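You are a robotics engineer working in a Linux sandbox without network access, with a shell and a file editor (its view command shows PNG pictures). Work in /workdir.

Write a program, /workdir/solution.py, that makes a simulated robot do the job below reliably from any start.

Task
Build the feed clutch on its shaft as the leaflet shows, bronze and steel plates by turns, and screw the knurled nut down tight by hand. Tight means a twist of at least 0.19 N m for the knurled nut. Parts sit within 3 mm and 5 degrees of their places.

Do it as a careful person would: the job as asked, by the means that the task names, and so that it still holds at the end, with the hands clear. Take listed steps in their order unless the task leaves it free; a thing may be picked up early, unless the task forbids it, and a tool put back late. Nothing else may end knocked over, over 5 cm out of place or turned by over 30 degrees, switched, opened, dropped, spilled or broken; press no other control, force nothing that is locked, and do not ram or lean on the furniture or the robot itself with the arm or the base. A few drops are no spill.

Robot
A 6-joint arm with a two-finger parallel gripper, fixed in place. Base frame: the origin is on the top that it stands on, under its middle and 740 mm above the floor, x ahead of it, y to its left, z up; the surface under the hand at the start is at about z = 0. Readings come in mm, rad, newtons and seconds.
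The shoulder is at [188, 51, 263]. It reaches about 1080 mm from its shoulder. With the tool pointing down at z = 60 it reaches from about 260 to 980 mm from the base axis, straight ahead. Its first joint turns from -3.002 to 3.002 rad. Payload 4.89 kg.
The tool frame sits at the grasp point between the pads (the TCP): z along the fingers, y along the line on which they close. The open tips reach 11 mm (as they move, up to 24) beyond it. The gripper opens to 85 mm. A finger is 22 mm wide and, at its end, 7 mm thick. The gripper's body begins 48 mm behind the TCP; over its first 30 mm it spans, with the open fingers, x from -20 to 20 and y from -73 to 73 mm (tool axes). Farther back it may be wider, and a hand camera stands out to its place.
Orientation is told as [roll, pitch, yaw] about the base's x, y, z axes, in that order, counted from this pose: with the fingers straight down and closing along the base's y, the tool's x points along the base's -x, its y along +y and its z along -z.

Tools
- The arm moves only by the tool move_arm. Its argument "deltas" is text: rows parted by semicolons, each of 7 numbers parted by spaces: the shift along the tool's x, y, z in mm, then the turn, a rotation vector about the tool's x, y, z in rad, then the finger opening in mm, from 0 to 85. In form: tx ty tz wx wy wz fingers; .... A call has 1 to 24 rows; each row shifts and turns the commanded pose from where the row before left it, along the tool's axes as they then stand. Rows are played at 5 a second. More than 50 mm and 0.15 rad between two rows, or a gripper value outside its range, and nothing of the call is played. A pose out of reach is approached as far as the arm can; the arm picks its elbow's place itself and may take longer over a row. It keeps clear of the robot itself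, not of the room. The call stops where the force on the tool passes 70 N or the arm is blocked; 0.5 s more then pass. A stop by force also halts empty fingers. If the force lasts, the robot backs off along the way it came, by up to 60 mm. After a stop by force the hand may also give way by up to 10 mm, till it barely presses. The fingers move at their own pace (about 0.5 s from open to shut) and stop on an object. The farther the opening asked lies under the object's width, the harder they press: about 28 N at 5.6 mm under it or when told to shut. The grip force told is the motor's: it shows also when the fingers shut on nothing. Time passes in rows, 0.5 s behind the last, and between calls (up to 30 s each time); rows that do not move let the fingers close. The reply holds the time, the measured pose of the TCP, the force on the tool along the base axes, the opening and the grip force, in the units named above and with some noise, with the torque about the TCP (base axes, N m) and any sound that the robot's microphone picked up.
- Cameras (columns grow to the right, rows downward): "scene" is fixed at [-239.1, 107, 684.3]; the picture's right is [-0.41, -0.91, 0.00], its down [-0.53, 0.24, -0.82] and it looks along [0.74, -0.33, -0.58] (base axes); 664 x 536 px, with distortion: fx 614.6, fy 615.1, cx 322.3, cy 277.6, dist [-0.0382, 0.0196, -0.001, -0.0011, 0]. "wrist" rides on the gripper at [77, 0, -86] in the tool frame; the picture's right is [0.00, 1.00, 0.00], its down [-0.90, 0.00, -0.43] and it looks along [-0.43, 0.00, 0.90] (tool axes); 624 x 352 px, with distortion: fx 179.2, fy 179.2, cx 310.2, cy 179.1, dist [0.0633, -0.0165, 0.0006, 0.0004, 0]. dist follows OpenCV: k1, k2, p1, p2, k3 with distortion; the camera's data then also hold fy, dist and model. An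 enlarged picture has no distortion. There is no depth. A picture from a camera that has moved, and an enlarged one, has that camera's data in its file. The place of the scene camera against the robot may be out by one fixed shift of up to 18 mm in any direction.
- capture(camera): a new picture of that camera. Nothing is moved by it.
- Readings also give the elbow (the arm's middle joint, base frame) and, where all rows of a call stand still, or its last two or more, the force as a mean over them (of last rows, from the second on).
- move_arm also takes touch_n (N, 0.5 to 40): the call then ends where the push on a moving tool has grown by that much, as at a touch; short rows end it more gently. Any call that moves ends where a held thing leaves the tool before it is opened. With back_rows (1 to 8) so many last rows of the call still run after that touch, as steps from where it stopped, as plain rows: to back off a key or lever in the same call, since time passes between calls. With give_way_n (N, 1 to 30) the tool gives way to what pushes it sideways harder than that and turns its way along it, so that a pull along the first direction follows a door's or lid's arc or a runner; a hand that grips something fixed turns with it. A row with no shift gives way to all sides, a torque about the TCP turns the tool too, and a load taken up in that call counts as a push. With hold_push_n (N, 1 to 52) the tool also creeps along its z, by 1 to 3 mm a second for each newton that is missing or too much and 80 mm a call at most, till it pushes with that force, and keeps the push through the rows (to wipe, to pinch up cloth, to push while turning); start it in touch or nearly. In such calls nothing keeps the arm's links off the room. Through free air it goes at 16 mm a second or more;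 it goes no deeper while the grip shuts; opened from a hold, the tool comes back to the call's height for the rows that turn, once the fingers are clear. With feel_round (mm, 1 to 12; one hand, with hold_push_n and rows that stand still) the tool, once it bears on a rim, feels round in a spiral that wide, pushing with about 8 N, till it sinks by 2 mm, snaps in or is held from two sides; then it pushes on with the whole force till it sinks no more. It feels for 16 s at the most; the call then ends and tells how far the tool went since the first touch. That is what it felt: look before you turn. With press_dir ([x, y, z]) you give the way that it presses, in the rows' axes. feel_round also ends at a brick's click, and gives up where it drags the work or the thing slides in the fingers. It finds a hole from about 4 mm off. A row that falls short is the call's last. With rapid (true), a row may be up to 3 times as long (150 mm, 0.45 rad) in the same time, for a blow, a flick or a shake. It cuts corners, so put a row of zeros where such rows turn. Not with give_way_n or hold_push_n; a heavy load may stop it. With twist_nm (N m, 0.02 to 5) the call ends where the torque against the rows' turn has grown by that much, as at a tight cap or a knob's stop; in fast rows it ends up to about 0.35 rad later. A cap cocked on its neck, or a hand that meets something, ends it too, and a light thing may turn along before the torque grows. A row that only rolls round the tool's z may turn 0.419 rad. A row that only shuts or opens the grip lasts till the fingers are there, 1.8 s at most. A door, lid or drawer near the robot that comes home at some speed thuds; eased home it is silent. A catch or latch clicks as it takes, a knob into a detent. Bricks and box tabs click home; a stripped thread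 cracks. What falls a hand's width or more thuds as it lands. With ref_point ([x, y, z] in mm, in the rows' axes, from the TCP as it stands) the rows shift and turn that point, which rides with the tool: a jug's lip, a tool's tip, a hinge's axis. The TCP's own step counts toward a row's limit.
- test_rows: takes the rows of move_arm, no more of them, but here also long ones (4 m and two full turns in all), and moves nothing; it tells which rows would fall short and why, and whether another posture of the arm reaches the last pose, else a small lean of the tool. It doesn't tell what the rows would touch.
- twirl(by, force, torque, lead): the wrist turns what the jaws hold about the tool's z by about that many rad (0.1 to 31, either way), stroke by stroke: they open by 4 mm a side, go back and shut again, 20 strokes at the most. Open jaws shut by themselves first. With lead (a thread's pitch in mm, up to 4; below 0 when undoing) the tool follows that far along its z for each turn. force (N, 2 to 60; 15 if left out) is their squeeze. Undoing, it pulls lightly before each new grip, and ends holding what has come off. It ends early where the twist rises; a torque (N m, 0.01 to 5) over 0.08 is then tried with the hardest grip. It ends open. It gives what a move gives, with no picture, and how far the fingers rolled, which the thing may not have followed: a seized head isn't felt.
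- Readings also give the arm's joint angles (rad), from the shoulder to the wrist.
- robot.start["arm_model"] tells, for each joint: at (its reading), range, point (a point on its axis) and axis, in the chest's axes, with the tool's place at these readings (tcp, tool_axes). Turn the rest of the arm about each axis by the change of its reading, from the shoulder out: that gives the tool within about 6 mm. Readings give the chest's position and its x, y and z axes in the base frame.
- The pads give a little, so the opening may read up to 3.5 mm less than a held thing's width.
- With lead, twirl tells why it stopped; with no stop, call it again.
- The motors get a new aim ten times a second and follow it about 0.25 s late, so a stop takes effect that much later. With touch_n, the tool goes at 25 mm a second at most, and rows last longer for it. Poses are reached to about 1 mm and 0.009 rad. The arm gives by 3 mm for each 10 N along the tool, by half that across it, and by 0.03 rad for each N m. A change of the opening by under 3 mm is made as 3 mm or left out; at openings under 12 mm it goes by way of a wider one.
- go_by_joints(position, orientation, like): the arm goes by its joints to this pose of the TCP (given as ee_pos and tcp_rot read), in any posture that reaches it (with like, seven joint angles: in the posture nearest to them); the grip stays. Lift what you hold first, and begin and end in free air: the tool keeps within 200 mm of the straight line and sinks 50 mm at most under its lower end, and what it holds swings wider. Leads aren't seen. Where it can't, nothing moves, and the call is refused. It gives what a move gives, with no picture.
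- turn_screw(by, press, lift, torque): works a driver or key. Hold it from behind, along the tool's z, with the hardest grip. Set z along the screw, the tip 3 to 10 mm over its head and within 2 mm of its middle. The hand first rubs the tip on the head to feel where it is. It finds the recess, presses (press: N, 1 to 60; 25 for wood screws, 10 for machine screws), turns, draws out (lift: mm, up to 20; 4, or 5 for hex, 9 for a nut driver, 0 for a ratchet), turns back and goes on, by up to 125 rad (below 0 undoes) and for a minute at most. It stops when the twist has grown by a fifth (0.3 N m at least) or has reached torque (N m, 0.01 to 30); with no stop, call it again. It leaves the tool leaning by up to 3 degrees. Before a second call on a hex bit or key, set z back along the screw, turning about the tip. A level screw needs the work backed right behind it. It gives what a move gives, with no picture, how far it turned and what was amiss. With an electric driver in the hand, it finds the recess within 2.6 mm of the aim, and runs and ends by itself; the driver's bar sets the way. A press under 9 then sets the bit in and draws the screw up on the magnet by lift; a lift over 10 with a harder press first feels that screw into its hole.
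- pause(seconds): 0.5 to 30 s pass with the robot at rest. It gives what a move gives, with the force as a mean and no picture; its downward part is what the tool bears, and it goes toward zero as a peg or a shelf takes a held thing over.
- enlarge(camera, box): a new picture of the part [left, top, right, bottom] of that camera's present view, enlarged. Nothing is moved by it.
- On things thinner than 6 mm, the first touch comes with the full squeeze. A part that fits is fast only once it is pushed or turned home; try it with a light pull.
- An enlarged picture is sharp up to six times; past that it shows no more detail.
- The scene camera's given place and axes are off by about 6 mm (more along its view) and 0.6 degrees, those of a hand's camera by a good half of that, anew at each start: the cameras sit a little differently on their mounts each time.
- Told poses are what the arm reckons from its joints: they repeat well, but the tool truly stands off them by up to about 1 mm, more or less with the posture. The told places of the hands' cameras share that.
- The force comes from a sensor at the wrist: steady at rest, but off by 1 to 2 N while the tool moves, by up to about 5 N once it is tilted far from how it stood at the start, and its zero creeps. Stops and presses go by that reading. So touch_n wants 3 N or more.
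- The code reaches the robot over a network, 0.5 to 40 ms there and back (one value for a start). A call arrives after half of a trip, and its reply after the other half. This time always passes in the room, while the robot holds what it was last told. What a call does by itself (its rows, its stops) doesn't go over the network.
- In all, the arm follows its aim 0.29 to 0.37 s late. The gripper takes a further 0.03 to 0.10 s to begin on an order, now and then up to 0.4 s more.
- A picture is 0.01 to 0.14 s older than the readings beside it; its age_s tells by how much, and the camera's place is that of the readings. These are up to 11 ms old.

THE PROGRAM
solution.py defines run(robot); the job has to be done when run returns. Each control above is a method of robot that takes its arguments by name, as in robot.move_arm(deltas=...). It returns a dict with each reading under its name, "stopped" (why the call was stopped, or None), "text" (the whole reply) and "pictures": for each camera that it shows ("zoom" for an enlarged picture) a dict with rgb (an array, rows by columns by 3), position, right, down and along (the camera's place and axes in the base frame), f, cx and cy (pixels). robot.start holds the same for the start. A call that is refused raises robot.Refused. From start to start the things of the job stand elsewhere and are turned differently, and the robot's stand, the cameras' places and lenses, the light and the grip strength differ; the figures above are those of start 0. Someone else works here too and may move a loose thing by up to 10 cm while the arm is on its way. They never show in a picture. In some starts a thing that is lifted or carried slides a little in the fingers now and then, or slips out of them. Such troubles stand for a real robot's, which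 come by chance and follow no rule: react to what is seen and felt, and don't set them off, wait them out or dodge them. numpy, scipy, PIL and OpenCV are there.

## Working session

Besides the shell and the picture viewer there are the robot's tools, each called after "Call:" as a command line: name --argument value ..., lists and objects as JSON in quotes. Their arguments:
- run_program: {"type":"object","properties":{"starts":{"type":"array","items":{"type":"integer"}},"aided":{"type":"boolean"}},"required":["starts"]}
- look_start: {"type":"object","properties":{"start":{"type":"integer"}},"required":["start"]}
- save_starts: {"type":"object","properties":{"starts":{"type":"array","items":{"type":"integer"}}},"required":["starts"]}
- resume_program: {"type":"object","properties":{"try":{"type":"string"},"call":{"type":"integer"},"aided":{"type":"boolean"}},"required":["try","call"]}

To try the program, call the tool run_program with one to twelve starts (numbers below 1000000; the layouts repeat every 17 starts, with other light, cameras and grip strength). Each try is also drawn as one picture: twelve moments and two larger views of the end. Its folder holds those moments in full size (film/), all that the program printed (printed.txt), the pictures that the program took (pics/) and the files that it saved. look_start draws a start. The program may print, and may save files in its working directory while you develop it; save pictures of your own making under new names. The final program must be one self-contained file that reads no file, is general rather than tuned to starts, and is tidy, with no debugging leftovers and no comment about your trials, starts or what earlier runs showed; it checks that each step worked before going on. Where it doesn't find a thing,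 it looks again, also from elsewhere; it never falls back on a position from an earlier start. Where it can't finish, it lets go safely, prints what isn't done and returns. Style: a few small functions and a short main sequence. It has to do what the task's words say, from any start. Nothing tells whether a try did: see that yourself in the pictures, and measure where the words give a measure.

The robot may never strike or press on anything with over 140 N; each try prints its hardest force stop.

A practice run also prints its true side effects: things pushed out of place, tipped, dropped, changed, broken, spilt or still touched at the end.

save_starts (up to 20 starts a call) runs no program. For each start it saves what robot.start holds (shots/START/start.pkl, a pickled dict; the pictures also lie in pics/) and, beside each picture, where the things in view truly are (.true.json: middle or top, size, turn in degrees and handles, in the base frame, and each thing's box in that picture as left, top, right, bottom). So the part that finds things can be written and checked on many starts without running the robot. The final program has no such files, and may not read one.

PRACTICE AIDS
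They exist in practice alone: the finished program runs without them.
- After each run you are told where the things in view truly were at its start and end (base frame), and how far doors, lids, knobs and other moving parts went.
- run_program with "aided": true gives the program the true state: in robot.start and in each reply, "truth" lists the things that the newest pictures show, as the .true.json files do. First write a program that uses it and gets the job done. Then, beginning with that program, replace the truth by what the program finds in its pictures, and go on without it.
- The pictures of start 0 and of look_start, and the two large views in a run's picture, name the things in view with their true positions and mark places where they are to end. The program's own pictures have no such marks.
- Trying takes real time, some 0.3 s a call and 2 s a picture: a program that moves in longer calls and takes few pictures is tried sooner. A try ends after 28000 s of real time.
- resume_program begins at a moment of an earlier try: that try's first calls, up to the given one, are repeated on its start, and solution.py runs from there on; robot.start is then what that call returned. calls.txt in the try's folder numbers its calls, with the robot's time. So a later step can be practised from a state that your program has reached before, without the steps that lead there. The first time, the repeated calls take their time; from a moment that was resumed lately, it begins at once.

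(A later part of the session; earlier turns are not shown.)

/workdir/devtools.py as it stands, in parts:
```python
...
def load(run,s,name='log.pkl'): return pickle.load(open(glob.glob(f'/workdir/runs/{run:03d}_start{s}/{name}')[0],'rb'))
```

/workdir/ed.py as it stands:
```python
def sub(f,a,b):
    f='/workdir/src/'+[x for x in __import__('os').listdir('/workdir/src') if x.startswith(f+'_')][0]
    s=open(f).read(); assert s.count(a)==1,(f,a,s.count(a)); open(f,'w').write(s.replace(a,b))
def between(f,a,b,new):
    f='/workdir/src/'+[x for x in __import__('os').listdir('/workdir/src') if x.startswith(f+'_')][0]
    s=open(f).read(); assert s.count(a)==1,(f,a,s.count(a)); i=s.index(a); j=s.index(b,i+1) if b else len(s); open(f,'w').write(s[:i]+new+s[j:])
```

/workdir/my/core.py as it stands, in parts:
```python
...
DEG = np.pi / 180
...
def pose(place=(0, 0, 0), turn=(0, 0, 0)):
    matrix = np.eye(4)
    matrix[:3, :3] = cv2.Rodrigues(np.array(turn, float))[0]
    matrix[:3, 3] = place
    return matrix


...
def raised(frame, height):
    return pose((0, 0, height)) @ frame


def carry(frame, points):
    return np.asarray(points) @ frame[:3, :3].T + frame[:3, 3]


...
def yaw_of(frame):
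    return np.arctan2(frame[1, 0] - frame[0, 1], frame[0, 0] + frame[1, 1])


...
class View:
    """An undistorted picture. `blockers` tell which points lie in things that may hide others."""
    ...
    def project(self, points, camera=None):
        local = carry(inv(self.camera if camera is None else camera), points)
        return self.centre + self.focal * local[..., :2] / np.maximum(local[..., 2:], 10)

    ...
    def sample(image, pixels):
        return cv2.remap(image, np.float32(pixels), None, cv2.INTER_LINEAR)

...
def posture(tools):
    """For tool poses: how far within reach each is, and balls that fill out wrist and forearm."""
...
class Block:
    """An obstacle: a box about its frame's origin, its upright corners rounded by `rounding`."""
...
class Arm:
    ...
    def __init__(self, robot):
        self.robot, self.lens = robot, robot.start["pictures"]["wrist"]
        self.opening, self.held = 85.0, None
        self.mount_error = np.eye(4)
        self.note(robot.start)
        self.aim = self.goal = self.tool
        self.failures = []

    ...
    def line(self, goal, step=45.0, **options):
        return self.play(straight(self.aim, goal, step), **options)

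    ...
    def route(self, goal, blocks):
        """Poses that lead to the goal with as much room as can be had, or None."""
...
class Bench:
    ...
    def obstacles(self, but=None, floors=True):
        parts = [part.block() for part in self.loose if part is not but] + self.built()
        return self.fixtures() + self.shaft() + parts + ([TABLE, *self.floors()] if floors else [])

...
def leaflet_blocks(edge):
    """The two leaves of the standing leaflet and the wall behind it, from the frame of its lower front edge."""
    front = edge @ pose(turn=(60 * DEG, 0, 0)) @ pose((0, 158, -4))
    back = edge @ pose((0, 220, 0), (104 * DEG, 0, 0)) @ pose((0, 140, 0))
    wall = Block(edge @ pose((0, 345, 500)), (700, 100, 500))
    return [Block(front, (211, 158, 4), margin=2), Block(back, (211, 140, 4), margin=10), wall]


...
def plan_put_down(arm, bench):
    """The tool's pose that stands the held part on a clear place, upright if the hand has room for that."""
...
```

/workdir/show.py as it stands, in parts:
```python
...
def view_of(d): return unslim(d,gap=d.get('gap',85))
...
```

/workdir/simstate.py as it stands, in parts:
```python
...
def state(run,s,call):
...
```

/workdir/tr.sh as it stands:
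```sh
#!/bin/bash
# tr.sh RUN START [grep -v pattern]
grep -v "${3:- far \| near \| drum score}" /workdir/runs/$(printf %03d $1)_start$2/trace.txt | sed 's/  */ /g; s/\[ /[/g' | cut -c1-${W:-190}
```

```bash
cd /workdir && ./tr.sh 32 11 zzz | cut -c1-240 | head -90; cat show.py simstate.py
```

```text
18 furniture boards=[(0.71, array([283.23, -307.07])), (0.71, array([775.23, -207.07]))] sheets=[(0.74, array([527.23, -515.07]), 180)]
67 survey missing=[]
69 far score=0.73 part=pressure plate [284.7 -309.4 14. ] yaw 5.3 tilt 0.0
71 near score=0.00 part=pressure plate [284.2 -319.9 14. ] yaw 3.9 tilt 0.0
74 far score=0.62 part=splined hub [962.3 -320. 0. ] yaw 58.7 tilt 0.0
76 near score=0.56 part=splined hub [962.3 -318.9 0. ] yaw 58.9 tilt 0.0
79 gripped gap=30.00 off=[-0.37 -0.36 -0.5 ] lean=136.00
85 ! move_arm t=94 F=[-0.5, 0.9, -1.2] gap=42.4 the wrist leant on something, up to 81 N | stopped in row 1: the arm was blocked (hand on something outside); the commanded pose is now the me
85 spoiled kind=splined hub tilt=100
92 survey missing=[]
94 far score=0.00 part=splined hub [178.9 -359.7 39.1] yaw 47.8 tilt 106.9
94 setback why=the splined hub is no longer where it was seen
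101 survey missing=[]
103 far score=0.00 part=splined hub [179.3 -359.9 39.5] yaw 91.3 tilt 107.2
103 setback why=the splined hub is no longer where it was seen
116 survey missing=[]
116 setback why=there is no room to take hold of the splined hub
128 survey missing=[]
128 setback why=there is no room to take hold of the splined hub
179 survey missing=['splined hub']
179 setback why=the splined hub is nowhere to be seen
234 survey missing=[]
236 far score=0.69 part=splined hub [179.2 -359.9 39.5] yaw 91.0 tilt 107.3
238 near score=0.59 part=splined hub [179.2 -360.5 39.4] yaw 134.4 tilt 107.2
241 gripped gap=30.40 off=[0.08 0.47 0.26] lean=72.00
244 put part=splined hub [289.3 -364.4 21.1] yaw 30.1 tilt 15.0 stop=stopped in row 12: the force on the tool
248 far score=0.59 part=splined hub [285.5 -365.3 14. ] yaw 74.3 tilt 0.0
250 near score=0.56 part=splined hub [285.7 -365.2 14. ] yaw 73.4 tilt 0.0
253 gripped gap=28.40 off=[-0.23 0.54 0.03] lean=0.00
256 held score=0.58 part=splined hub [284.7 -364.7 78.3] yaw 77.1 tilt 0.4 expected=[286.3 -365.2 79.3]
258 put part=splined hub [284.3 -363.9 13.7] yaw 90.1 tilt 0.3 stop=stopped in row 13: the force on the tool
262 far score=0.62 part=clutch drum [680.1 -315.2 14. ] yaw 76.6 tilt 0.0
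264 near score=0.59 part=clutch drum [680.2 -314.8 14. ] yaw 76.5 tilt 0.0
267 gripped gap=61.60 off=[-0.35 -0.4 0.57] lean=120.00
272 spoiled kind=clutch drum tilt=92
285 survey missing=[]
287 far score=0.49 part=clutch drum [723.1 -325.4 44.8] yaw 104.8 tilt 89.8
289 near score=0.46 part=clutch drum [717.6 -322.2 45.1] yaw 104.4 tilt 90.3
292 gripped gap=61.60 off=[-0.27 -0.02 0.06] lean=40.00
295 held score=0.23 part=clutch drum [1082.1 -532.8 97.4] yaw 113.9 tilt 69.3 expected=[717.8 -322. 110. ]
295 setback why=the clutch drum is not to be made out in the fingers
297 put part=clutch drum [697.3 -299.1 20.8] yaw 104.8 tilt 0.4 stop=stopped in row 10: the force on the tool
302 far score=0.58 part=clutch drum [696.4 -299. 14. ] yaw 14.6 tilt 0.0
304 near score=0.57 part=clutch drum [696.1 -298.7 14. ] yaw 14.6 tilt 0.0
307 gripped gap=61.60 off=[-0.05 0.23 -0.25] lean=0.00
310 held score=0.58 part=clutch drum [696.5 -298.9 78.7] yaw 14.4 tilt 0.3 expected=[696.1 -298.6 79.2]
312 put part=clutch drum [697.7 -298.3 13.3] yaw 14.9 tilt 0.2 stop=stopped in row 13: the force on the tool
316 far score=0.81 part=clutch spring [258.5 -146. 0. ] yaw 2.1 tilt 0.0
318 near score=0.78 part=clutch spring [258.7 -145.9 0. ] yaw 4.9 tilt 0.0
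321 gripped gap=31.20 off=[-0.26 -1.3 0.7 ] lean=120.00
327 spoiled kind=clutch spring tilt=90
332 survey missing=[]
334 far score=0.71 part=clutch spring [172.9 -404. 29.6] yaw -106.1 tilt 85.6
336 near score=0.64 part=clutch spring [173.7 -402.7 29.6] yaw -105.8 tilt 85.7
339 gripped gap=31.60 off=[0.3 -0.08 -0.53] lean=48.00
341 ! move_arm t=526 F=[-1.9, 0.3, -1.5] gap=31.2 the wrist leant on something, up to 61 N | stopped in row 22: the arm was blocked (hand on something outside); the commanded pose is now the
341 setback why=the arm did not get to its next pose (stopped in row 22: the arm was blocked (hand on something outside); the commanded pose is now the measured one)
342 ! move_arm t=528 F=[-0.6, 0.7, -1.5] gap=31.2 the wrist leant on something, up to 8 N
343 put part=clutch spring [179.3 -393. 17.1] yaw -89.9 tilt 0.4 stop=stopped in row 10: the force on the tool
348 far score=0.74 part=clutch spring [179.3 -391.2 14. ] yaw 2.2 tilt 0.0
350 near score=0.65 part=clutch spring [179.4 -391.4 14. ] yaw 0.9 tilt 0.0
353 gripped gap=32.00 off=[-0.14 -0.04 -0.09] lean=0.00
356 held score=0.79 part=clutch spring [179. -393.7 74.8] yaw 2.2 tilt 1.2 expected=[179.2 -391. 78.8]
358 put part=clutch spring [179.1 -394.4 10.3] yaw 15.0 tilt 0.2 stop=stopped in row 14: the force on the tool
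362 far score=0.76 part=knurled nut [266.6 -458.5 0. ] yaw -0.8 tilt 0.0
364 near score=0.76 part=knurled nut [266.8 -458.7 0. ] yaw -0.3 tilt 0.0
367 gripped gap=36.00 off=[0.49 -0.34 0.05] lean=120.00
371 ! move_arm t=568 F=[-1.8, 0.7, -0.3] gap=48.0 the wrist leant on something, up to 56 N
372 ! move_arm t=570 F=[0.0, 0.1, -0.1] gap=85.2 the wrist leant on something, up to 61 N
cpu 195
from devtools import *
KINDS={k.name:k for k in ORDER}
def entries(run,s): return load(run,s)
def view_of(d): return unslim(d,gap=d.get('gap',85))
def show(run,s,tags,lo=0,hi=10**6,cols=3,size=None,gain=1.4,raw=False):
    ims=[]
    for tag,d,x,call in load(run,s):
        if tag in tags and lo<=call<=hi and d is not None:
            v=view_of(d)
            if 'fits' in x: x=dict(zip(('score','part'),max(x['fits'],key=lambda f:f[0])))
            if 'part' in x and x['part'] and not raw: ims.append(overlay(v,KINDS[x['part'][0]].shape,x['part'][1],gain,'%d %s %.2f'%(call,tag,x.get('score',0))))
            else: ims.append(overlay(v,RING,pose((0,0,9999)),gain,'%d %s'%(call,tag)))
    mont(ims[:24],'my/a.png',min(cols,len(ims)),size)
if __name__=='__main__':
    a=sys.argv; o=dict(x.split('=') for x in a[4:])
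    c=int(o.get('cols',3))
    show(int(a[1]),int(a[2]),a[3].split(','),int(o.get('lo',0)),int(o.get('hi',1e6)),c,(468,262) if c>3 else None,float(o.get('gain',1.4)),'raw' in o)
from show import *
exec(open('dev_head.py').read().split('STATE = {}')[0])
import core
core.trace=lambda *a,**k:None
class A(Arm):
    def __init__(s): s.played=[]; s.failures=[]
    def play(s,tools,**o):
        s.played+=list(tools); s.tool=s.aim=tools[-1]; return True
def state(run,s,call):
    S=[x for t,_,x,c in load(run,s) if t=='state' and c<=call][-1]
    b=Bench(); a=A()
    for k,v in S['bench'].items(): setattr(b,k,thaw(v))
    for k,v in S['arm'].items():
        if k!='lens': setattr(a,k,thaw(v))
    if not isinstance(b.fallen,set): b.fallen=set()
    return a,b
```

```bash
cd /workdir && ls runs/032_start11 runs/032_start11/film; grep -n "^ *\(8[3-6]\|34[0-3]\|37[0-2]\)\b" runs/032_start11/calls.txt | cut -c1-200; grep " ! " runs/032_start11/trace.txt | cut -c1-400
```

```text
runs/032_start11:
calls.txt
film
film.png
log.pkl
pics
printed.txt
solution.py
trace.txt

runs/032_start11/film:
00_0s.png
01_26s.png
02_54s.png
03_85s.png
04_109s.png
05_140s.png
06_176s.png
07_229s.png
08_290s.png
09_374s.png
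10_474s.png
11_571s.png
83:83 91.2 s move_arm
84:84 92.2 s move_arm
85:85 94.3 s move_arm
86:86 96.6 s move_arm
340:340 521.1 s move_arm
341:341 526.1 s move_arm
342:342 527.9 s move_arm
343:343 530.5 s move_arm
370:370 566.9 s move_arm
371:371 567.9 s move_arm
372:372 570.4 s move_arm
85   ! move_arm t=94 F=[-0.5, 0.9, -1.2] gap=42.4 the wrist leant on something, up to 81 N | stopped in row 1: the arm was blocked (hand on something outside); the commanded pose is now the measured one
341   ! move_arm t=526 F=[-1.9, 0.3, -1.5] gap=31.2 the wrist leant on something, up to 61 N | stopped in row 22: the arm was blocked (hand on something outside); the commanded pose is now the measured one
342   ! move_arm t=528 F=[-0.6, 0.7, -1.5] gap=31.2 the wrist leant on something, up to 8 N
371   ! move_arm t=568 F=[-1.8, 0.7, -0.3] gap=48.0 the wrist leant on something, up to 56 N
372   ! move_arm t=570 F=[0.0, 0.1, -0.1] gap=85.2 the wrist leant on something, up to 61 N
```

```bash
cd /workdir && cat > t36.py <<'E'
from simstate import *
for call in (84,341,342,371):
    a,b=state(32,11,call)
    print(call, a.tool[:3,3].round(), a.tool[:3,2].round(2), a.held and a.held.kind.name)
L=load(32,11)
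for t,_,x,c in L:
    if t=='state' and 335<=c<=346:
        A_=x['arm']; print(c,'tool',A_['tool'][:3,3].round(),A_['tool'][:3,2].round(2),'goal',A_['goal'][:3,3].round(),A_['goal'][:3,2].round(2), 'fail',[ (f[:3,3].round(),f[:3,2].round(2)) for f in A_['failures']][-1:])
        print(posture(A_['tool'][None]))
E
python3 t36.py
```

```text
84 [ 518. -275.  171.] [-0.  0. -1.] None
341 [ 180. -381.   67.] [-0.17 -0.59 -0.79] clutch spring
342 [ 180. -381.   67.] [-0.17 -0.59 -0.79] clutch spring
371 [ 179. -391.   67.] [-0.  0. -1.] clutch spring
340 tool [ 180. -381.   67.] [-0.17 -0.59 -0.79] goal [ 185. -364.   66.] [-0.17 -0.59 -0.79] fail [(array([ 182., -379.,   66.]), array([-0.13, -0.48, -0.87]))]
(array([15.94]), array([[[ 215.9 , -198.09,  228.76,   46.  ],
        [ 211.6 , -157.78,  199.49,   46.  ],
        [ 209.45, -137.63,  184.86,   46.  ],
        [ 161.88, -163.09,  199.49,   46.  ],
        [ 122.1 , -167.33,  199.49,   46.  ],
        [  78.35, -172.  ,  199.49,   46.  ],
        [  52.5 , -174.76,  199.49,   46.  ],
        [  79.84, -185.98,  244.38,   46.  ],
        [  81.46, -201.12,  293.02,   46.  ],
        [  83.32, -218.59,  349.13,   46.  ],
        [  85.19, -236.06,  405.24,   46.  ],
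        [  87.05, -253.53,  461.36,   46.  ],
        [  88.92, -271.  ,  517.47,   46.  ],
        [  90.78, -288.47,  573.58,   46.  ]]]))
346 tool [ 179. -436.  301.] [ 0. -0. -1.] goal [ 179. -438.  300.] [-0. -0. -1.] fail [(array([ 174., -404.,   55.]), array([ 0.37,  0.64, -0.67]))]
(array([18.37]), array([[[ 180.57, -385.56,  542.8 ,   46.  ],
        [ 182.32, -335.59,  542.6 ,   46.  ],
        [ 183.2 , -310.61,  542.51,   46.  ],
        [ 132.35, -333.84,  542.6 ,   46.  ],
        [  92.38, -332.44,  542.6 ,   46.  ],
        [  48.4 , -330.9 ,  542.6 ,   46.  ],
        [  22.42, -329.99,  542.6 ,   46.  ],
        [  49.94, -287.18,  559.89,   46.  ],
        [  51.6 , -239.81,  578.62,   46.  ],
        [  53.51, -185.16,  600.23,   46.  ],
        [  55.43, -130.51,  621.85,   46.  ],
        [  57.34,  -75.86,  643.46,   46.  ],
        [  59.26,  -21.21,  665.07,   46.  ],
        [  61.17,   33.44,  686.68,   46.  ]]]))
```

```bash
cd /workdir && python3 -c "
from PIL import Image
im=Image.open('runs/032_start11/film/11_571s.png'); print(im.size)
im=Image.open('runs/032_start11/film.png'); print(im.size)"; ls runs/032_start11/pics | head -5; ls shots/11 shots/11/* | head
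```

```text
(640, 400)
(1280, 1000)
000_scene.json
000_scene.png
000_wrist.json
000_wrist.png
002_zoom.json
shots/11/start.pkl

shots/11:
pics
start.pkl

shots/11/pics:
000_scene.json
000_scene.png
000_scene.true.json
```

View /workdir/runs/032_start11/film.png

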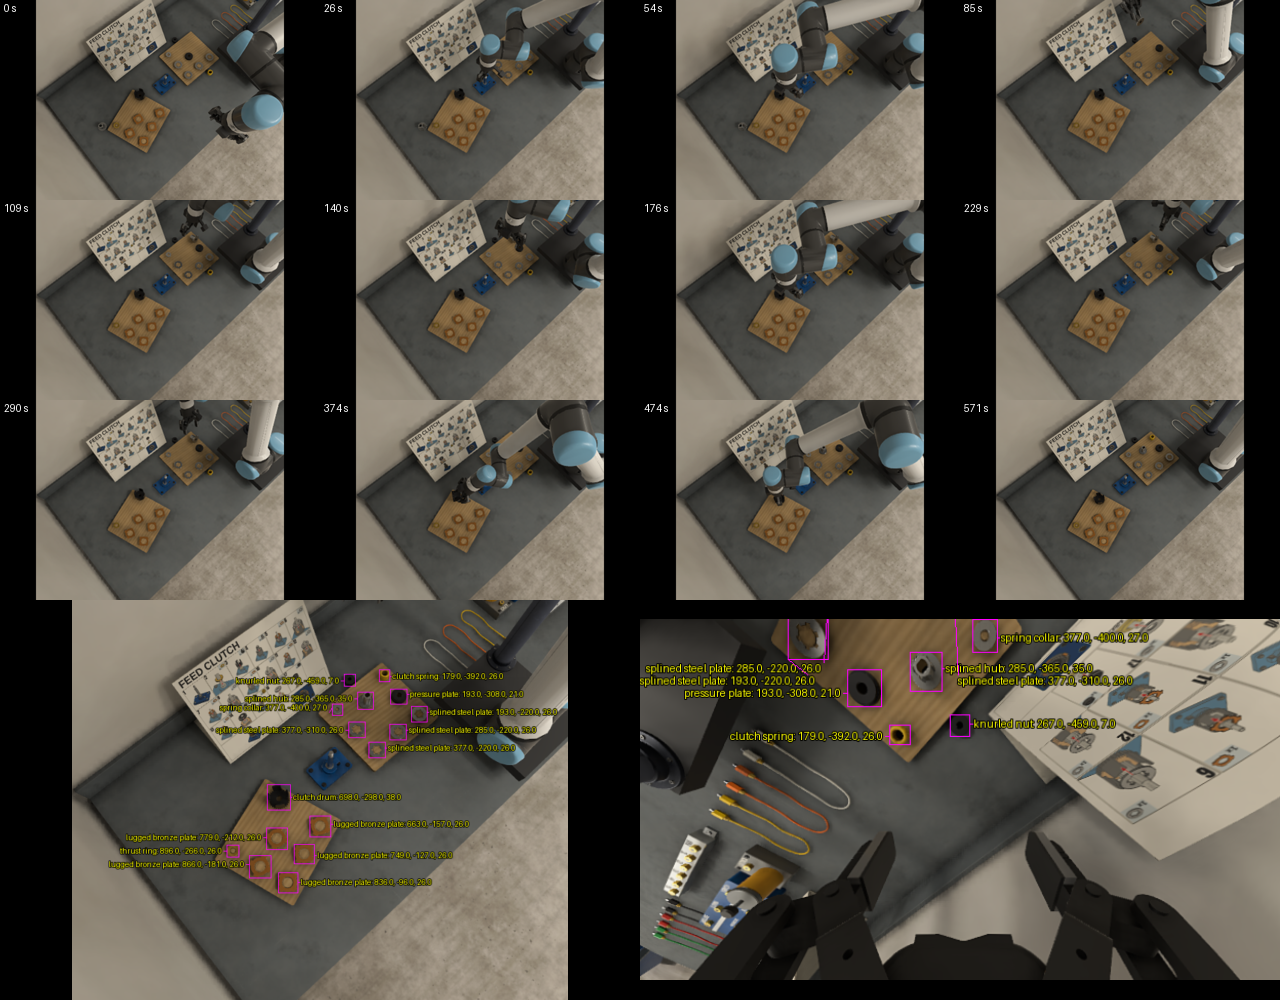

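```bash
cd /workdir && cat > t36.py <<'E'
from simstate import *
L=load(32,11)
for t,_,x,c in L:
    if t=='state' and c in (92,346,372) or t=='state' and 86<=c<=88:
        A_=x['arm']; f=A_['failures'][-1]
        print(c,f[:3,3].round(),f[:3,2].round(2)); print(posture(f[None])[1][0,:8,:3].round())
a,b=state(32,11,346)
print([(bl.frame[:3,3].round(),bl.half) for bl in b.leaflet])
E
python3 t36.py; python3 - <<'E'
import json
d=json.load(open('/workdir/shots/11/pics/000_scene.true.json'))
for t in (d if isinstance(d,list) else d.get('things',d)):
    print(str(t)[:200])
E
```

```text
86 [ 179. -405.   72.] [-0.    0.83 -0.56]
[[ 180. -577.  249.]
 [ 181. -549.  290.]
 [ 181. -535.  311.]
 [ 131. -548.  290.]
 [  91. -547.  290.]
 [  47. -546.  290.]
 [  21. -545.  290.]
 [  47. -514.  325.]]
92 [ 179. -405.   72.] [-0.    0.83 -0.56]
[[ 180. -577.  249.]
 [ 181. -549.  290.]
 [ 181. -535.  311.]
 [ 131. -548.  290.]
 [  91. -547.  290.]
 [  47. -546.  290.]
 [  21. -545.  290.]
 [  47. -514.  325.]]
346 [ 174. -404.   55.] [ 0.37  0.64 -0.67]
[[  92. -525.  254.]
 [  98. -491.  290.]
 [ 102. -474.  308.]
 [  49. -481.  290.]
 [  10. -473.  290.]
 [ -33. -464.  290.]
 [ -58. -459.  290.]
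 [ -28. -438.  329.]]
[(array([ 527., -568.,  135.]), (211, 158, 4)), (array([ 527., -671.,  136.]), (211, 140, 4)), (array([ 527., -830.,  500.]), (700, 100, 500))]
{'name': 'thrust ring', 'centre': [896.0, -266.0, 26.0], 'size': [34.0, 34.0, 4.0], 'yaw': -161.0, 'tilt': 0, 'foot_top_z': [24.0, 28.0], 'box': [207, 328, 223, 344]}
{'name': 'clutch drum', 'centre': [681.0, -315.0, 38.0], 'size': [62.0, 62.0, 47.0], 'yaw': 167.0, 'tilt': 0, 'foot_top_z': [14.0, 61.0], 'box': [262, 237, 293, 270]}
{'name': 'splined hub', 'centre': [963.0, -320.0, 21.0], 'size': [50.0, 50.0, 42.0], 'yaw': -120.0, 'tilt': 0, 'foot_top_z': [0.0, 42.0], 'box': [166, 327, 189, 351]}
{'name': 'lugged bronze plate', 'centre': [836.0, -96.0, 26.0], 'size': [61.0, 61.0, 4.0], 'yaw': -177.0, 'tilt': 0, 'foot_top_z': [24.0, 28.0], 'box': [276, 365, 302, 392]}
{'name': 'splined steel plate', 'centre': [377.0, -220.0, 26.0], 'size': [50.0, 50.0, 3.0], 'yaw': -163.0, 'tilt': 0, 'foot_top_z': [24.0, 27.0], 'box': [397, 190, 419, 211]}
{'name': 'lugged bronze plate', 'centre': [749.0, -127.0, 26.0], 'size': [61.0, 61.0, 4.0], 'yaw': -169.0, 'tilt': 0, 'foot_top_z': [24.0, 28.0], 'box': [297, 327, 324, 353]}
{'name': 'splined steel plate', 'centre': [285.0, -220.0, 26.0], 'size': [50.0, 50.0, 3.0], 'yaw': -129.0, 'tilt': 0, 'foot_top_z': [24.0, 27.0], 'box': [425, 166, 447, 187]}
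{'name': 'lugged bronze plate', 'centre': [663.0, -157.0, 26.0], 'size': [61.0, 61.0, 4.0], 'yaw': -161.0, 'tilt': 0, 'foot_top_z': [24.0, 28.0], 'box': [318, 289, 346, 317]}
{'name': 'splined steel plate', 'centre': [193.0, -220.0, 26.0], 'size': [50.0, 50.0, 3.0], 'yaw': -95.0, 'tilt': 0, 'foot_top_z': [24.0, 27.0], 'box': [454, 142, 475, 163]}
{'name': 'lugged bronze plate', 'centre': [866.0, -181.0, 26.0], 'size': [61.0, 61.0, 4.0], 'yaw': -153.0, 'tilt': 0, 'foot_top_z': [24.0, 28.0], 'box': [237, 342, 266, 372]}
{'name': 'splined steel plate', 'centre': [377.0, -310.0, 26.0], 'size': [50.0, 50.0, 3.0], 'yaw': -61.0, 'tilt': 0, 'foot_top_z': [24.0, 27.0], 'box': [370, 163, 392, 184]}
{'name': 'lugged bronze plate', 'centre': [779.0, -212.0, 26.0], 'size': [61.0, 61.0, 4.0], 'yaw': -145.0, 'tilt': 0, 'foot_top_z': [24.0, 28.0], 'box': [260, 305, 288, 334]}
{'name': 'pressure plate', 'centre': [285.0, -310.0, 21.0], 'size': [50.0, 50.0, 13.0], 'yaw': 180.0, 'tilt': 0, 'foot_top_z': [14.0, 27.0], 'box': [398, 140, 420, 162]}
{'name': 'clutch spring', 'centre': [259.0, -146.0, 12.0], 'size': [32.0, 32.0, 23.0], 'yaw': -60.0, 'tilt': 0, 'foot_top_z': [0.0, 23.0], 'box': [457, 186, 473, 202]}
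{'name': 'spring collar', 'centre': [377.0, -400.0, 27.0], 'size': [34.0, 34.0, 5.0], 'yaw': 180.0, 'tilt': 0, 'foot_top_z': [24.0, 29.0], 'box': [348, 139, 362, 154]}
{'name': 'knurled nut', 'centre': [267.0, -459.0, 7.0], 'size': [36.0, 36.0, 14.0], 'yaw': 167.0, 'tilt': 0, 'foot_top_z': [0.0, 14.0], 'box': [364, 99, 379, 115]}
```

View /workdir/shots/11/pics/000_scene.png

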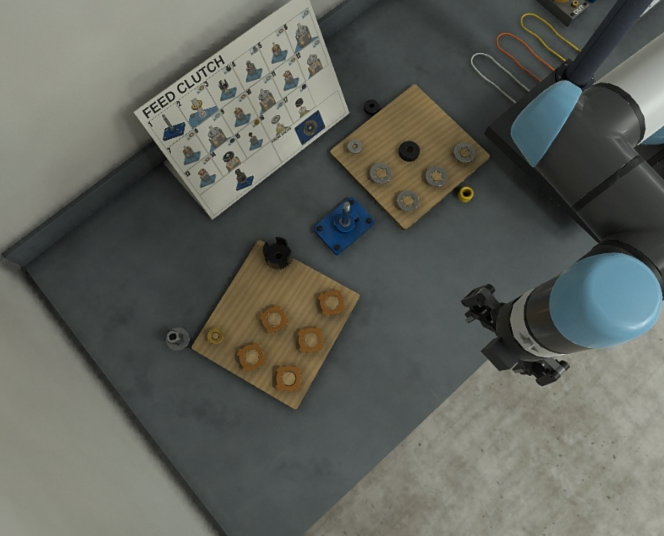

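```bash
cd /workdir && cat > t37.py <<'E'
import json,numpy as np,cv2
d=json.load(open('shots/11/pics/000_scene.json'))
R=np.stack([d['right'],d['down'],d['along']],1); p=np.array(d['position'])
def ray(u,v,z):
    K=np.array([[d['f'],0,d['cx']],[0,d.get('fy',d['f']),d['cy']],[0,0,1]])
    x,y=cv2.undistortPoints(np.float32([[[u,v]]]),K,np.array(d['dist']))[0,0]
    r=R@[x,y,1]; return (p+r*(z-p[2])/r[2]).round()
print(p)
for u,v in ((24,269),(160,168),(330,35),(370,5)): print(ray(u,v,0))
for z in (0,40,60,80,100): print(z,ray(2,255,z),ray(152,143,z))
print(ray(212,219,0),ray(349,114,0))
E
python3 t37.py; python3 - <<'E'
from PIL import Image
ims=[Image.open(f'/workdir/shots/{s}/pics/000_scene.png').resize((400,322)) for s in range(17)]
W=Image.new('RGB',(400*5,322*4))
for i,im in enumerate(ims): W.paste(im,((i%5)*400,(i//5)*322))
W.save('/workdir/my/a.png')
E
```

```text
[ 829.1  -16.9 1091.7]
[1144. -677.    0.]
[ 764. -671.    0.]
[ 218. -682.    0.]
[  79. -683.    0.]
0 [1164. -738.    0.] [ 739. -737.    0.]
40 [1152. -712.   40.] [ 743. -710.   40.]
60 [1146. -699.   60.] [ 744. -697.   60.]
80 [1140. -686.   80.] [ 746. -684.   80.]
100 [1134. -672.  100.] [ 748. -671.  100.]
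[ 751. -490.    0.] [ 334. -483.    0.]
```

View /workdir/my/a.png

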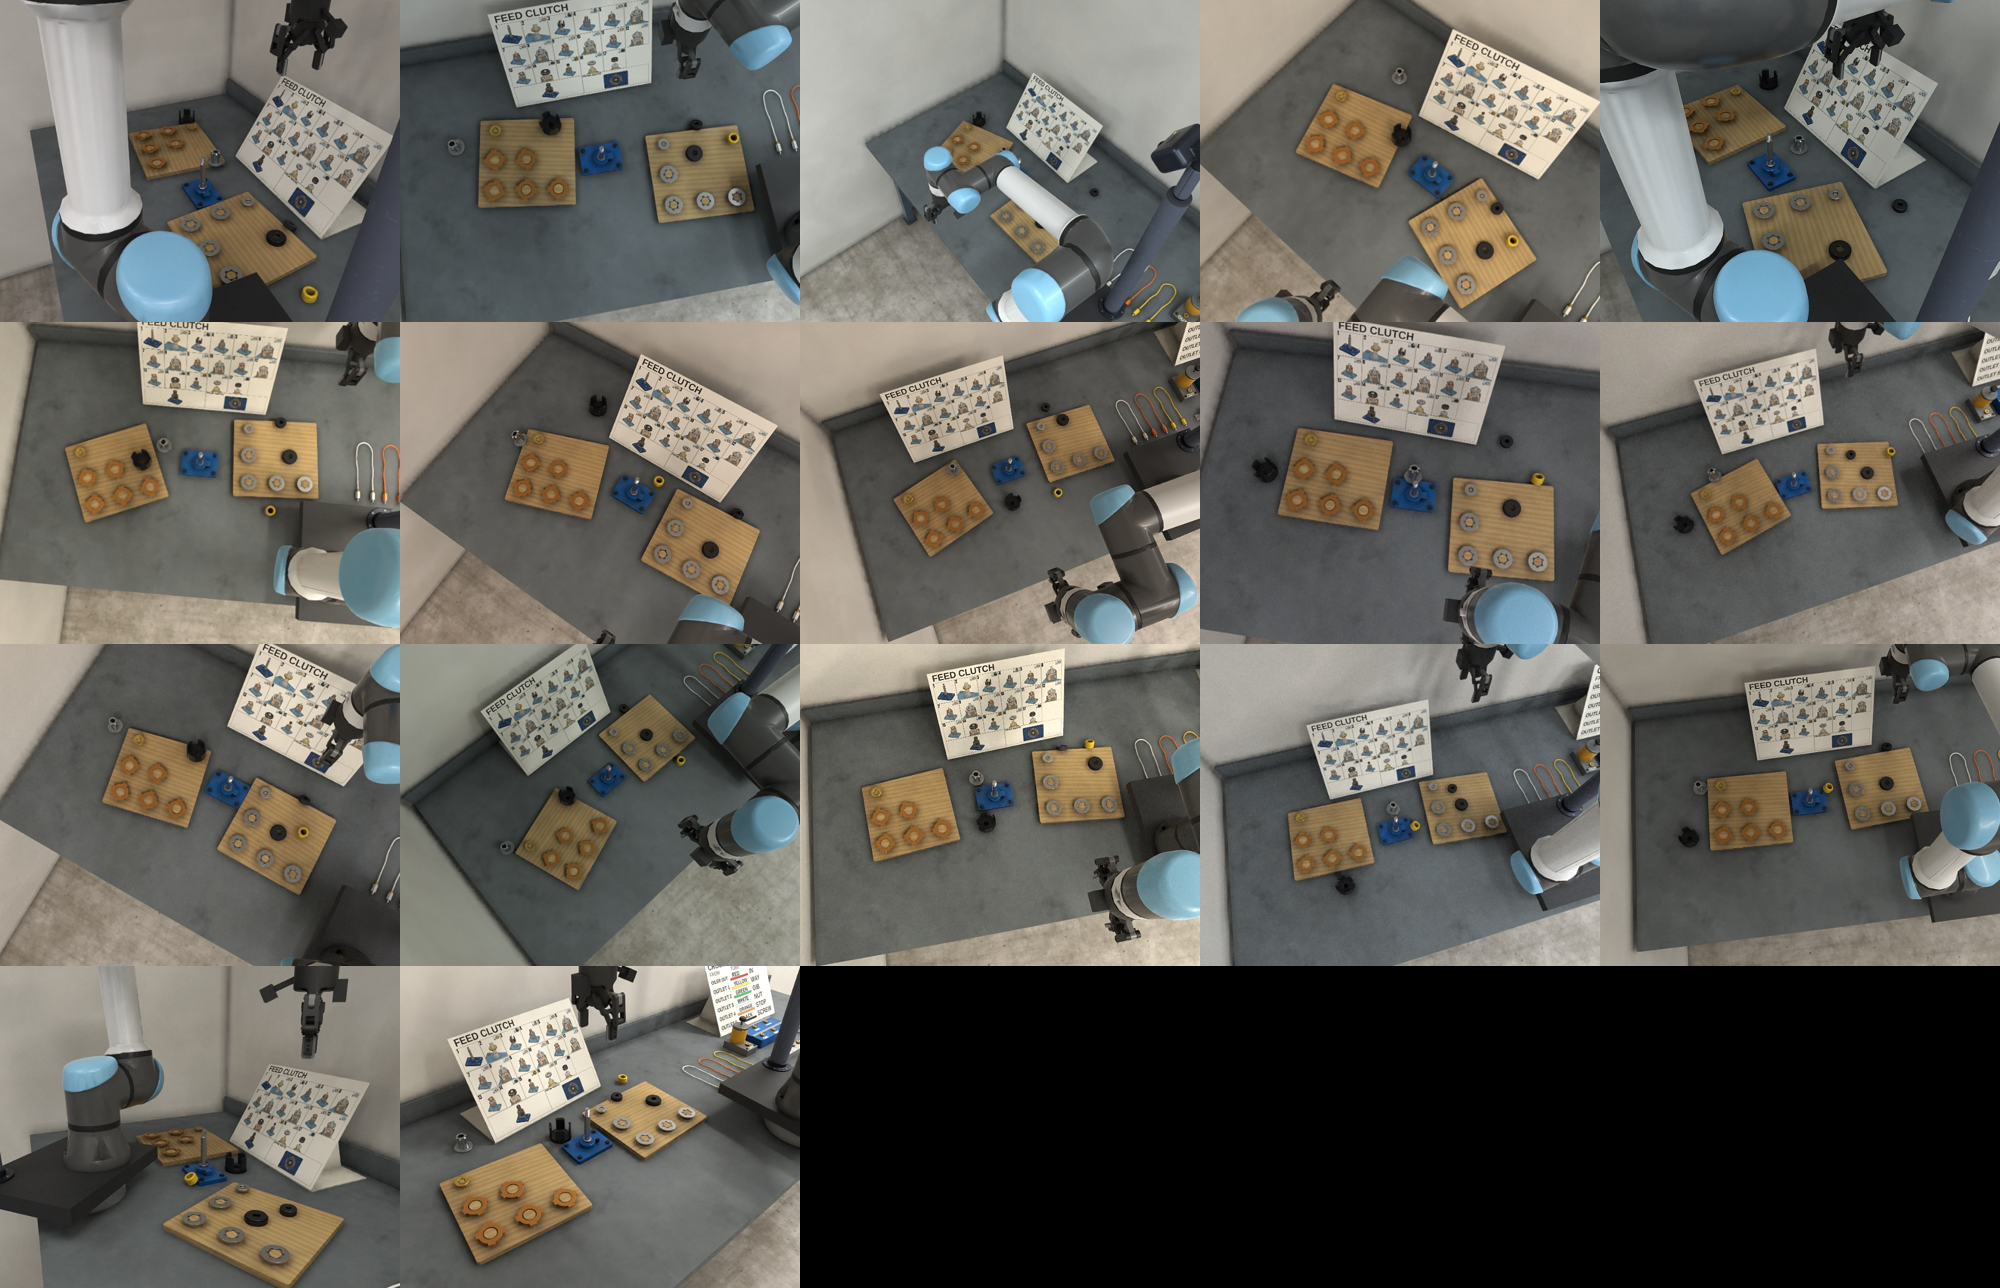

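```bash
cd /workdir && cat > t36.py <<'E'
from simstate import *
a,b=state(32,11,340)
g=plan_put_down(a,b); print(g[:3,3].round(),g[:3,2].round(2))
r=a.route(raised(g,20),b.obstacles())
print(len(r))
for i,t in enumerate(r):
    w=t[:3,3]-242*t[:3,2]
    if i>=len(r)-9: print(i+1,t[:3,3].round(),w.round(), posture(t[None])[1][0,:7,1].min().round())
E
python3 t36.py
cat > t38.py <<'E'
from simstate import *
import glob
ims=[]
for s in range(17):
    run=max(int(p.split('/')[1][:3]) for p in glob.glob(f'runs/0[23]*_start{s}/log.pkl') if int(p.split('/')[1][:3])<=30 and any(t=='wide' for t,*_ in load(int(p.split('/')[1][:3]),s)))
    L=load(run,s); views=[view_of(d) for t,d,x,c in L if t=='wide'][:8]
    a,b=state(run,s,70)
    edge=b.leaflet[2].frame@pose((0,-345,-500))
    xs=np.arange(-800,801,4); ys=np.arange(400,-100,-4)
    P=carry(edge,np.stack([*np.meshgrid(xs,ys),np.zeros((len(ys),len(xs)))],-1))
    best=np.full(P.shape[:2],1e9); im=np.zeros(P.shape[:2]+(3,),np.float32)
    for v in views:
        px=v.project(P); ok=((px>1)&(px<v.size-2)).all(-1)&(carry(inv(v.camera),P)[...,2]>20)
        d=norm(P-v.eye,axis=-1); m=ok&(d<best); im[m]=v.sample(v.rgb,px)[m]; best[m]=d[m]
    im=np.uint8(np.clip(im*1.5,0,255)).copy()
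    for y in (0,150,200,250): cv2.line(im,(0,(400-y)//4),(400,(400-y)//4),(255,0,0),1)
    for x in (-600,-500,500,600): cv2.line(im,((x+800)//4,0),((x+800)//4,125),(0,255,0),1)
    cv2.putText(im,'%d yaw %.0f y %.0f x %.0f'%(s,yaw_of(edge)/DEG,edge[1,3],edge[0,3]),(5,118),0,0.45,(255,255,0),1)
    ims.append(im)
ims+= [0*ims[0]]*3
cv2.imwrite('my/a.png',cv2.resize(np.vstack([np.hstack(ims[i:i+3]) for i in range(0,18,3)])[...,::-1],None,fx=1.5,fy=1.5))
E
python3 t38.py
```

```text
[ 174. -404.   35.] [ 0.37  0.64 -0.67]
26
18 [ 200. -487.  260.] [ 120. -614.  449.] -574.0
19 [ 202. -496.  260.] [ 116. -638.  436.] -601.0
20 [ 203. -505.  260.] [ 113. -660.  423.] -625.0
21 [ 203. -505.  260.] [ 113. -660.  423.] -625.0
22 [ 197. -484.  219.] [ 108. -639.  382.] -605.0
23 [ 191. -464.  178.] [ 102. -619.  341.] -585.0
24 [ 186. -444.  137.] [  96. -599.  300.] -565.0
25 [ 180. -424.   96.] [  90. -579.  259.] -545.0
26 [ 174. -404.   55.] [  85. -559.  218.] -525.0
```

View /workdir/my/a.png

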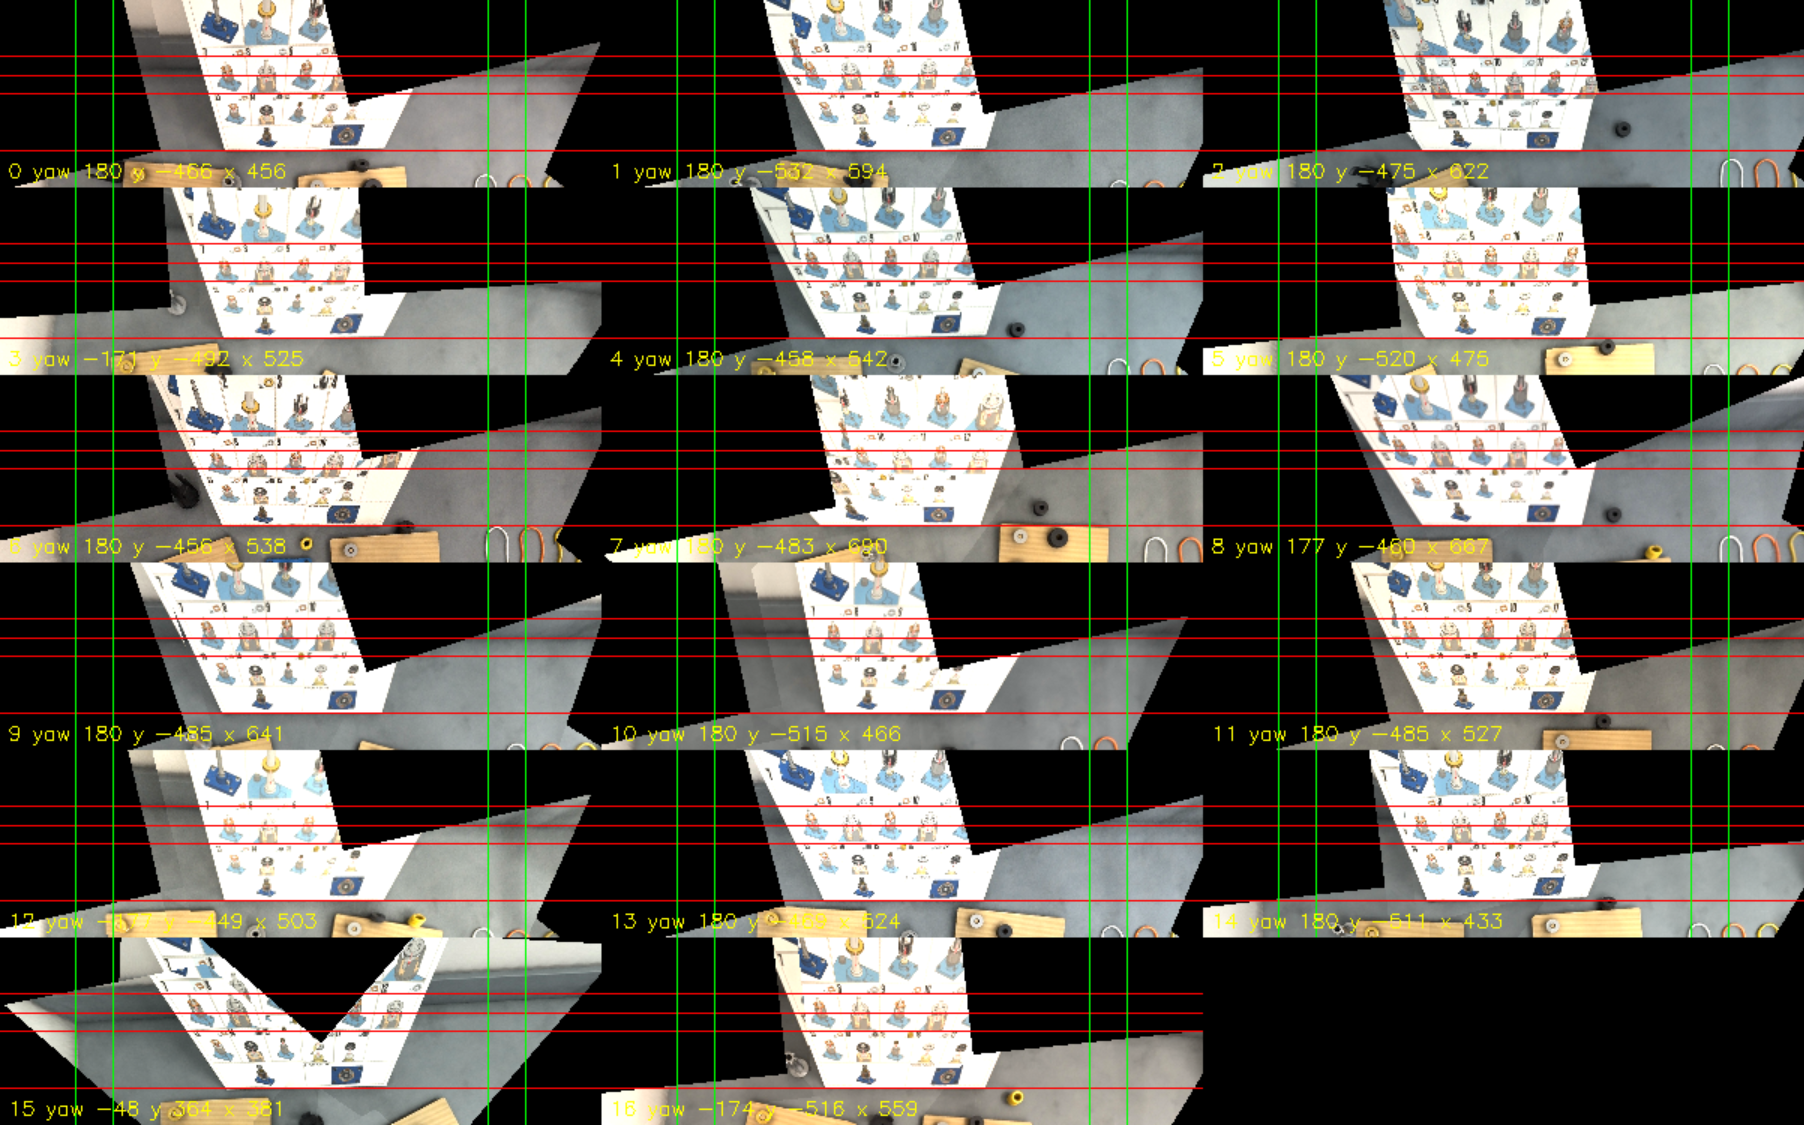

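```bash
cd /workdir && cat > t38.py <<'E'
from simstate import *
import glob,json
ims=[]
for s in range(17):
    run=max(int(p.split('/')[1][:3]) for p in glob.glob(f'runs/0[23]*_start{s}/log.pkl') if int(p.split('/')[1][:3])<=30 and any(t=='wide' for t,*_ in load(int(p.split('/')[1][:3]),s)))
    v=View(pickle.load(open(f'shots/{s}/start.pkl','rb'))['pictures']['scene'])
    a,b=state(run,s,70)
    edge=b.leaflet[2].frame@pose((0,-345,-500))
    xs=np.arange(-800,801,3); ys=np.arange(400,-100,-3)
    P=carry(edge,np.stack([*np.meshgrid(xs,ys),np.zeros((len(ys),len(xs)))],-1))
    im=v.sample(v.rgb,v.project(P))
    im=np.uint8(np.clip(im*1.7,0,255)).copy()
    for y in (200,): cv2.line(im,(0,(400-y)//3),(600,(400-y)//3),(255,0,0),1)
    for x in (-550,): cv2.line(im,((x+800)//3,0),((x+800)//3,200),(0,255,0),1)
    cv2.putText(im,'%d yaw %.0f y %.0f x %.0f'%(s,yaw_of(edge)/DEG,edge[1,3],edge[0,3]),(5,158),0,0.45,(255,255,0),1)
    ims.append(im)
ims+= [0*ims[0]]*3
cv2.imwrite('my/a.png',np.vstack([np.hstack(ims[i:i+3]) for i in range(0,18,3)])[...,::-1])
E
python3 t38.py
```

```text
(no output)
```

View /workdir/my/a.png

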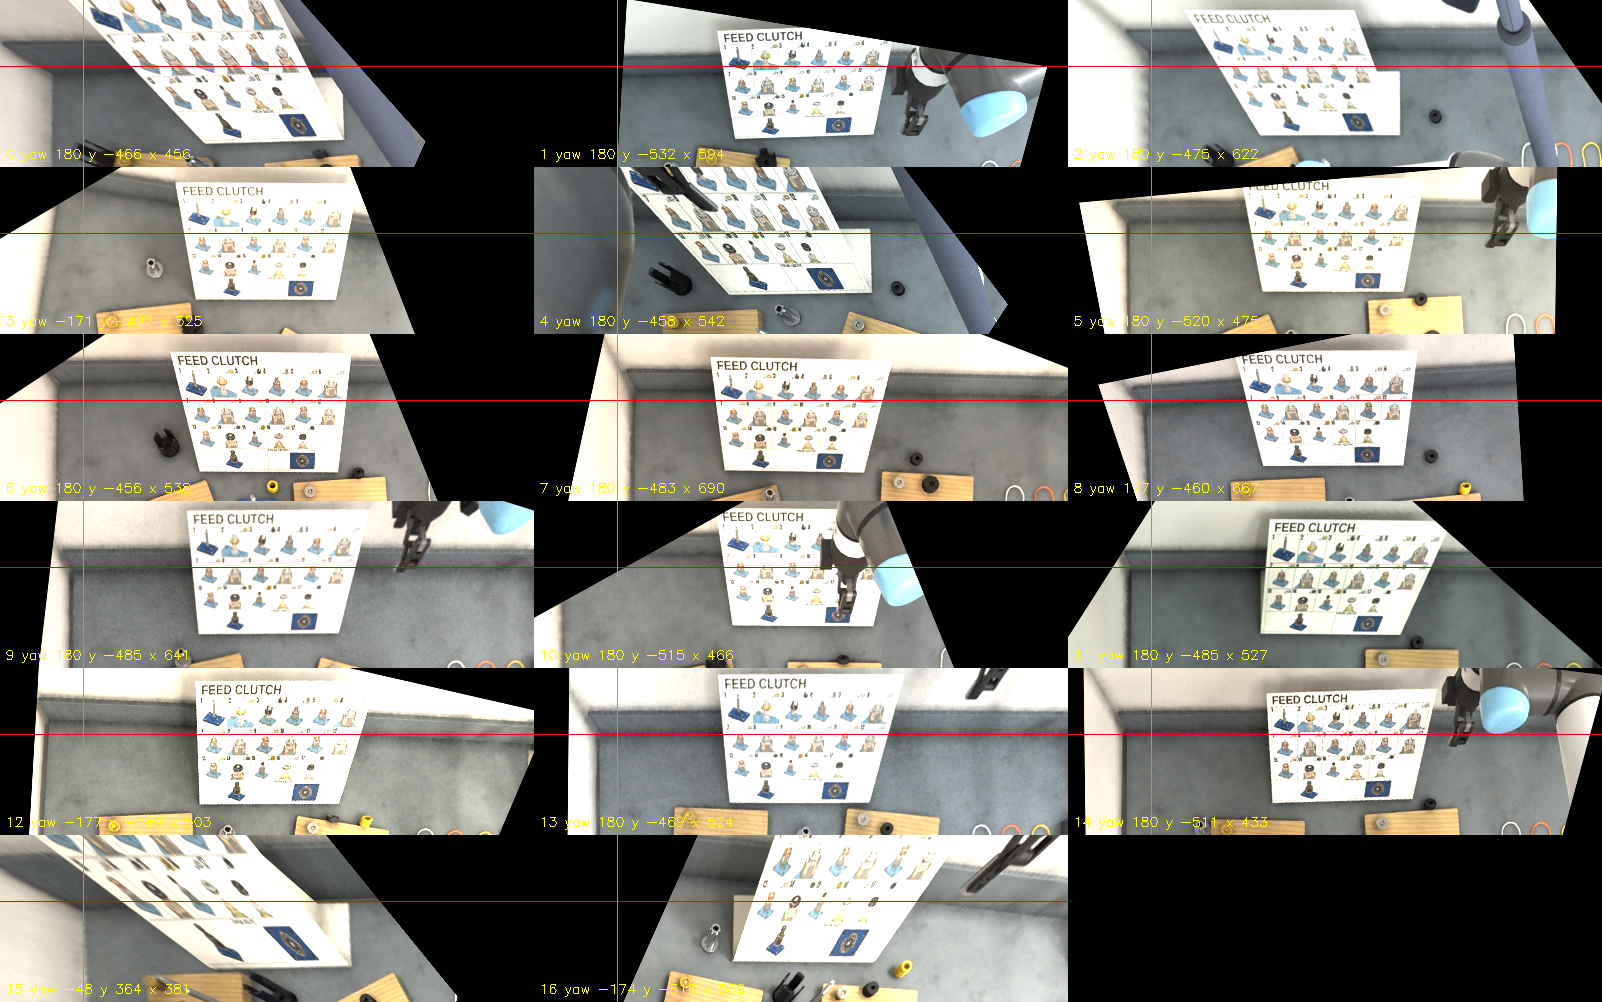

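```bash
cd /workdir && python3 - <<'E'
from ed import *
sub('f','wall = Block(edge @ pose((0, 345, 500)), (700, 100, 500))','wall = Block(edge @ pose((0, 290, 500)), (900, 100, 500))')
E
python3 show.py 32 16 far,near lo=150 hi=565 cols=4 gain=1.8
```

```text
(no output)
```

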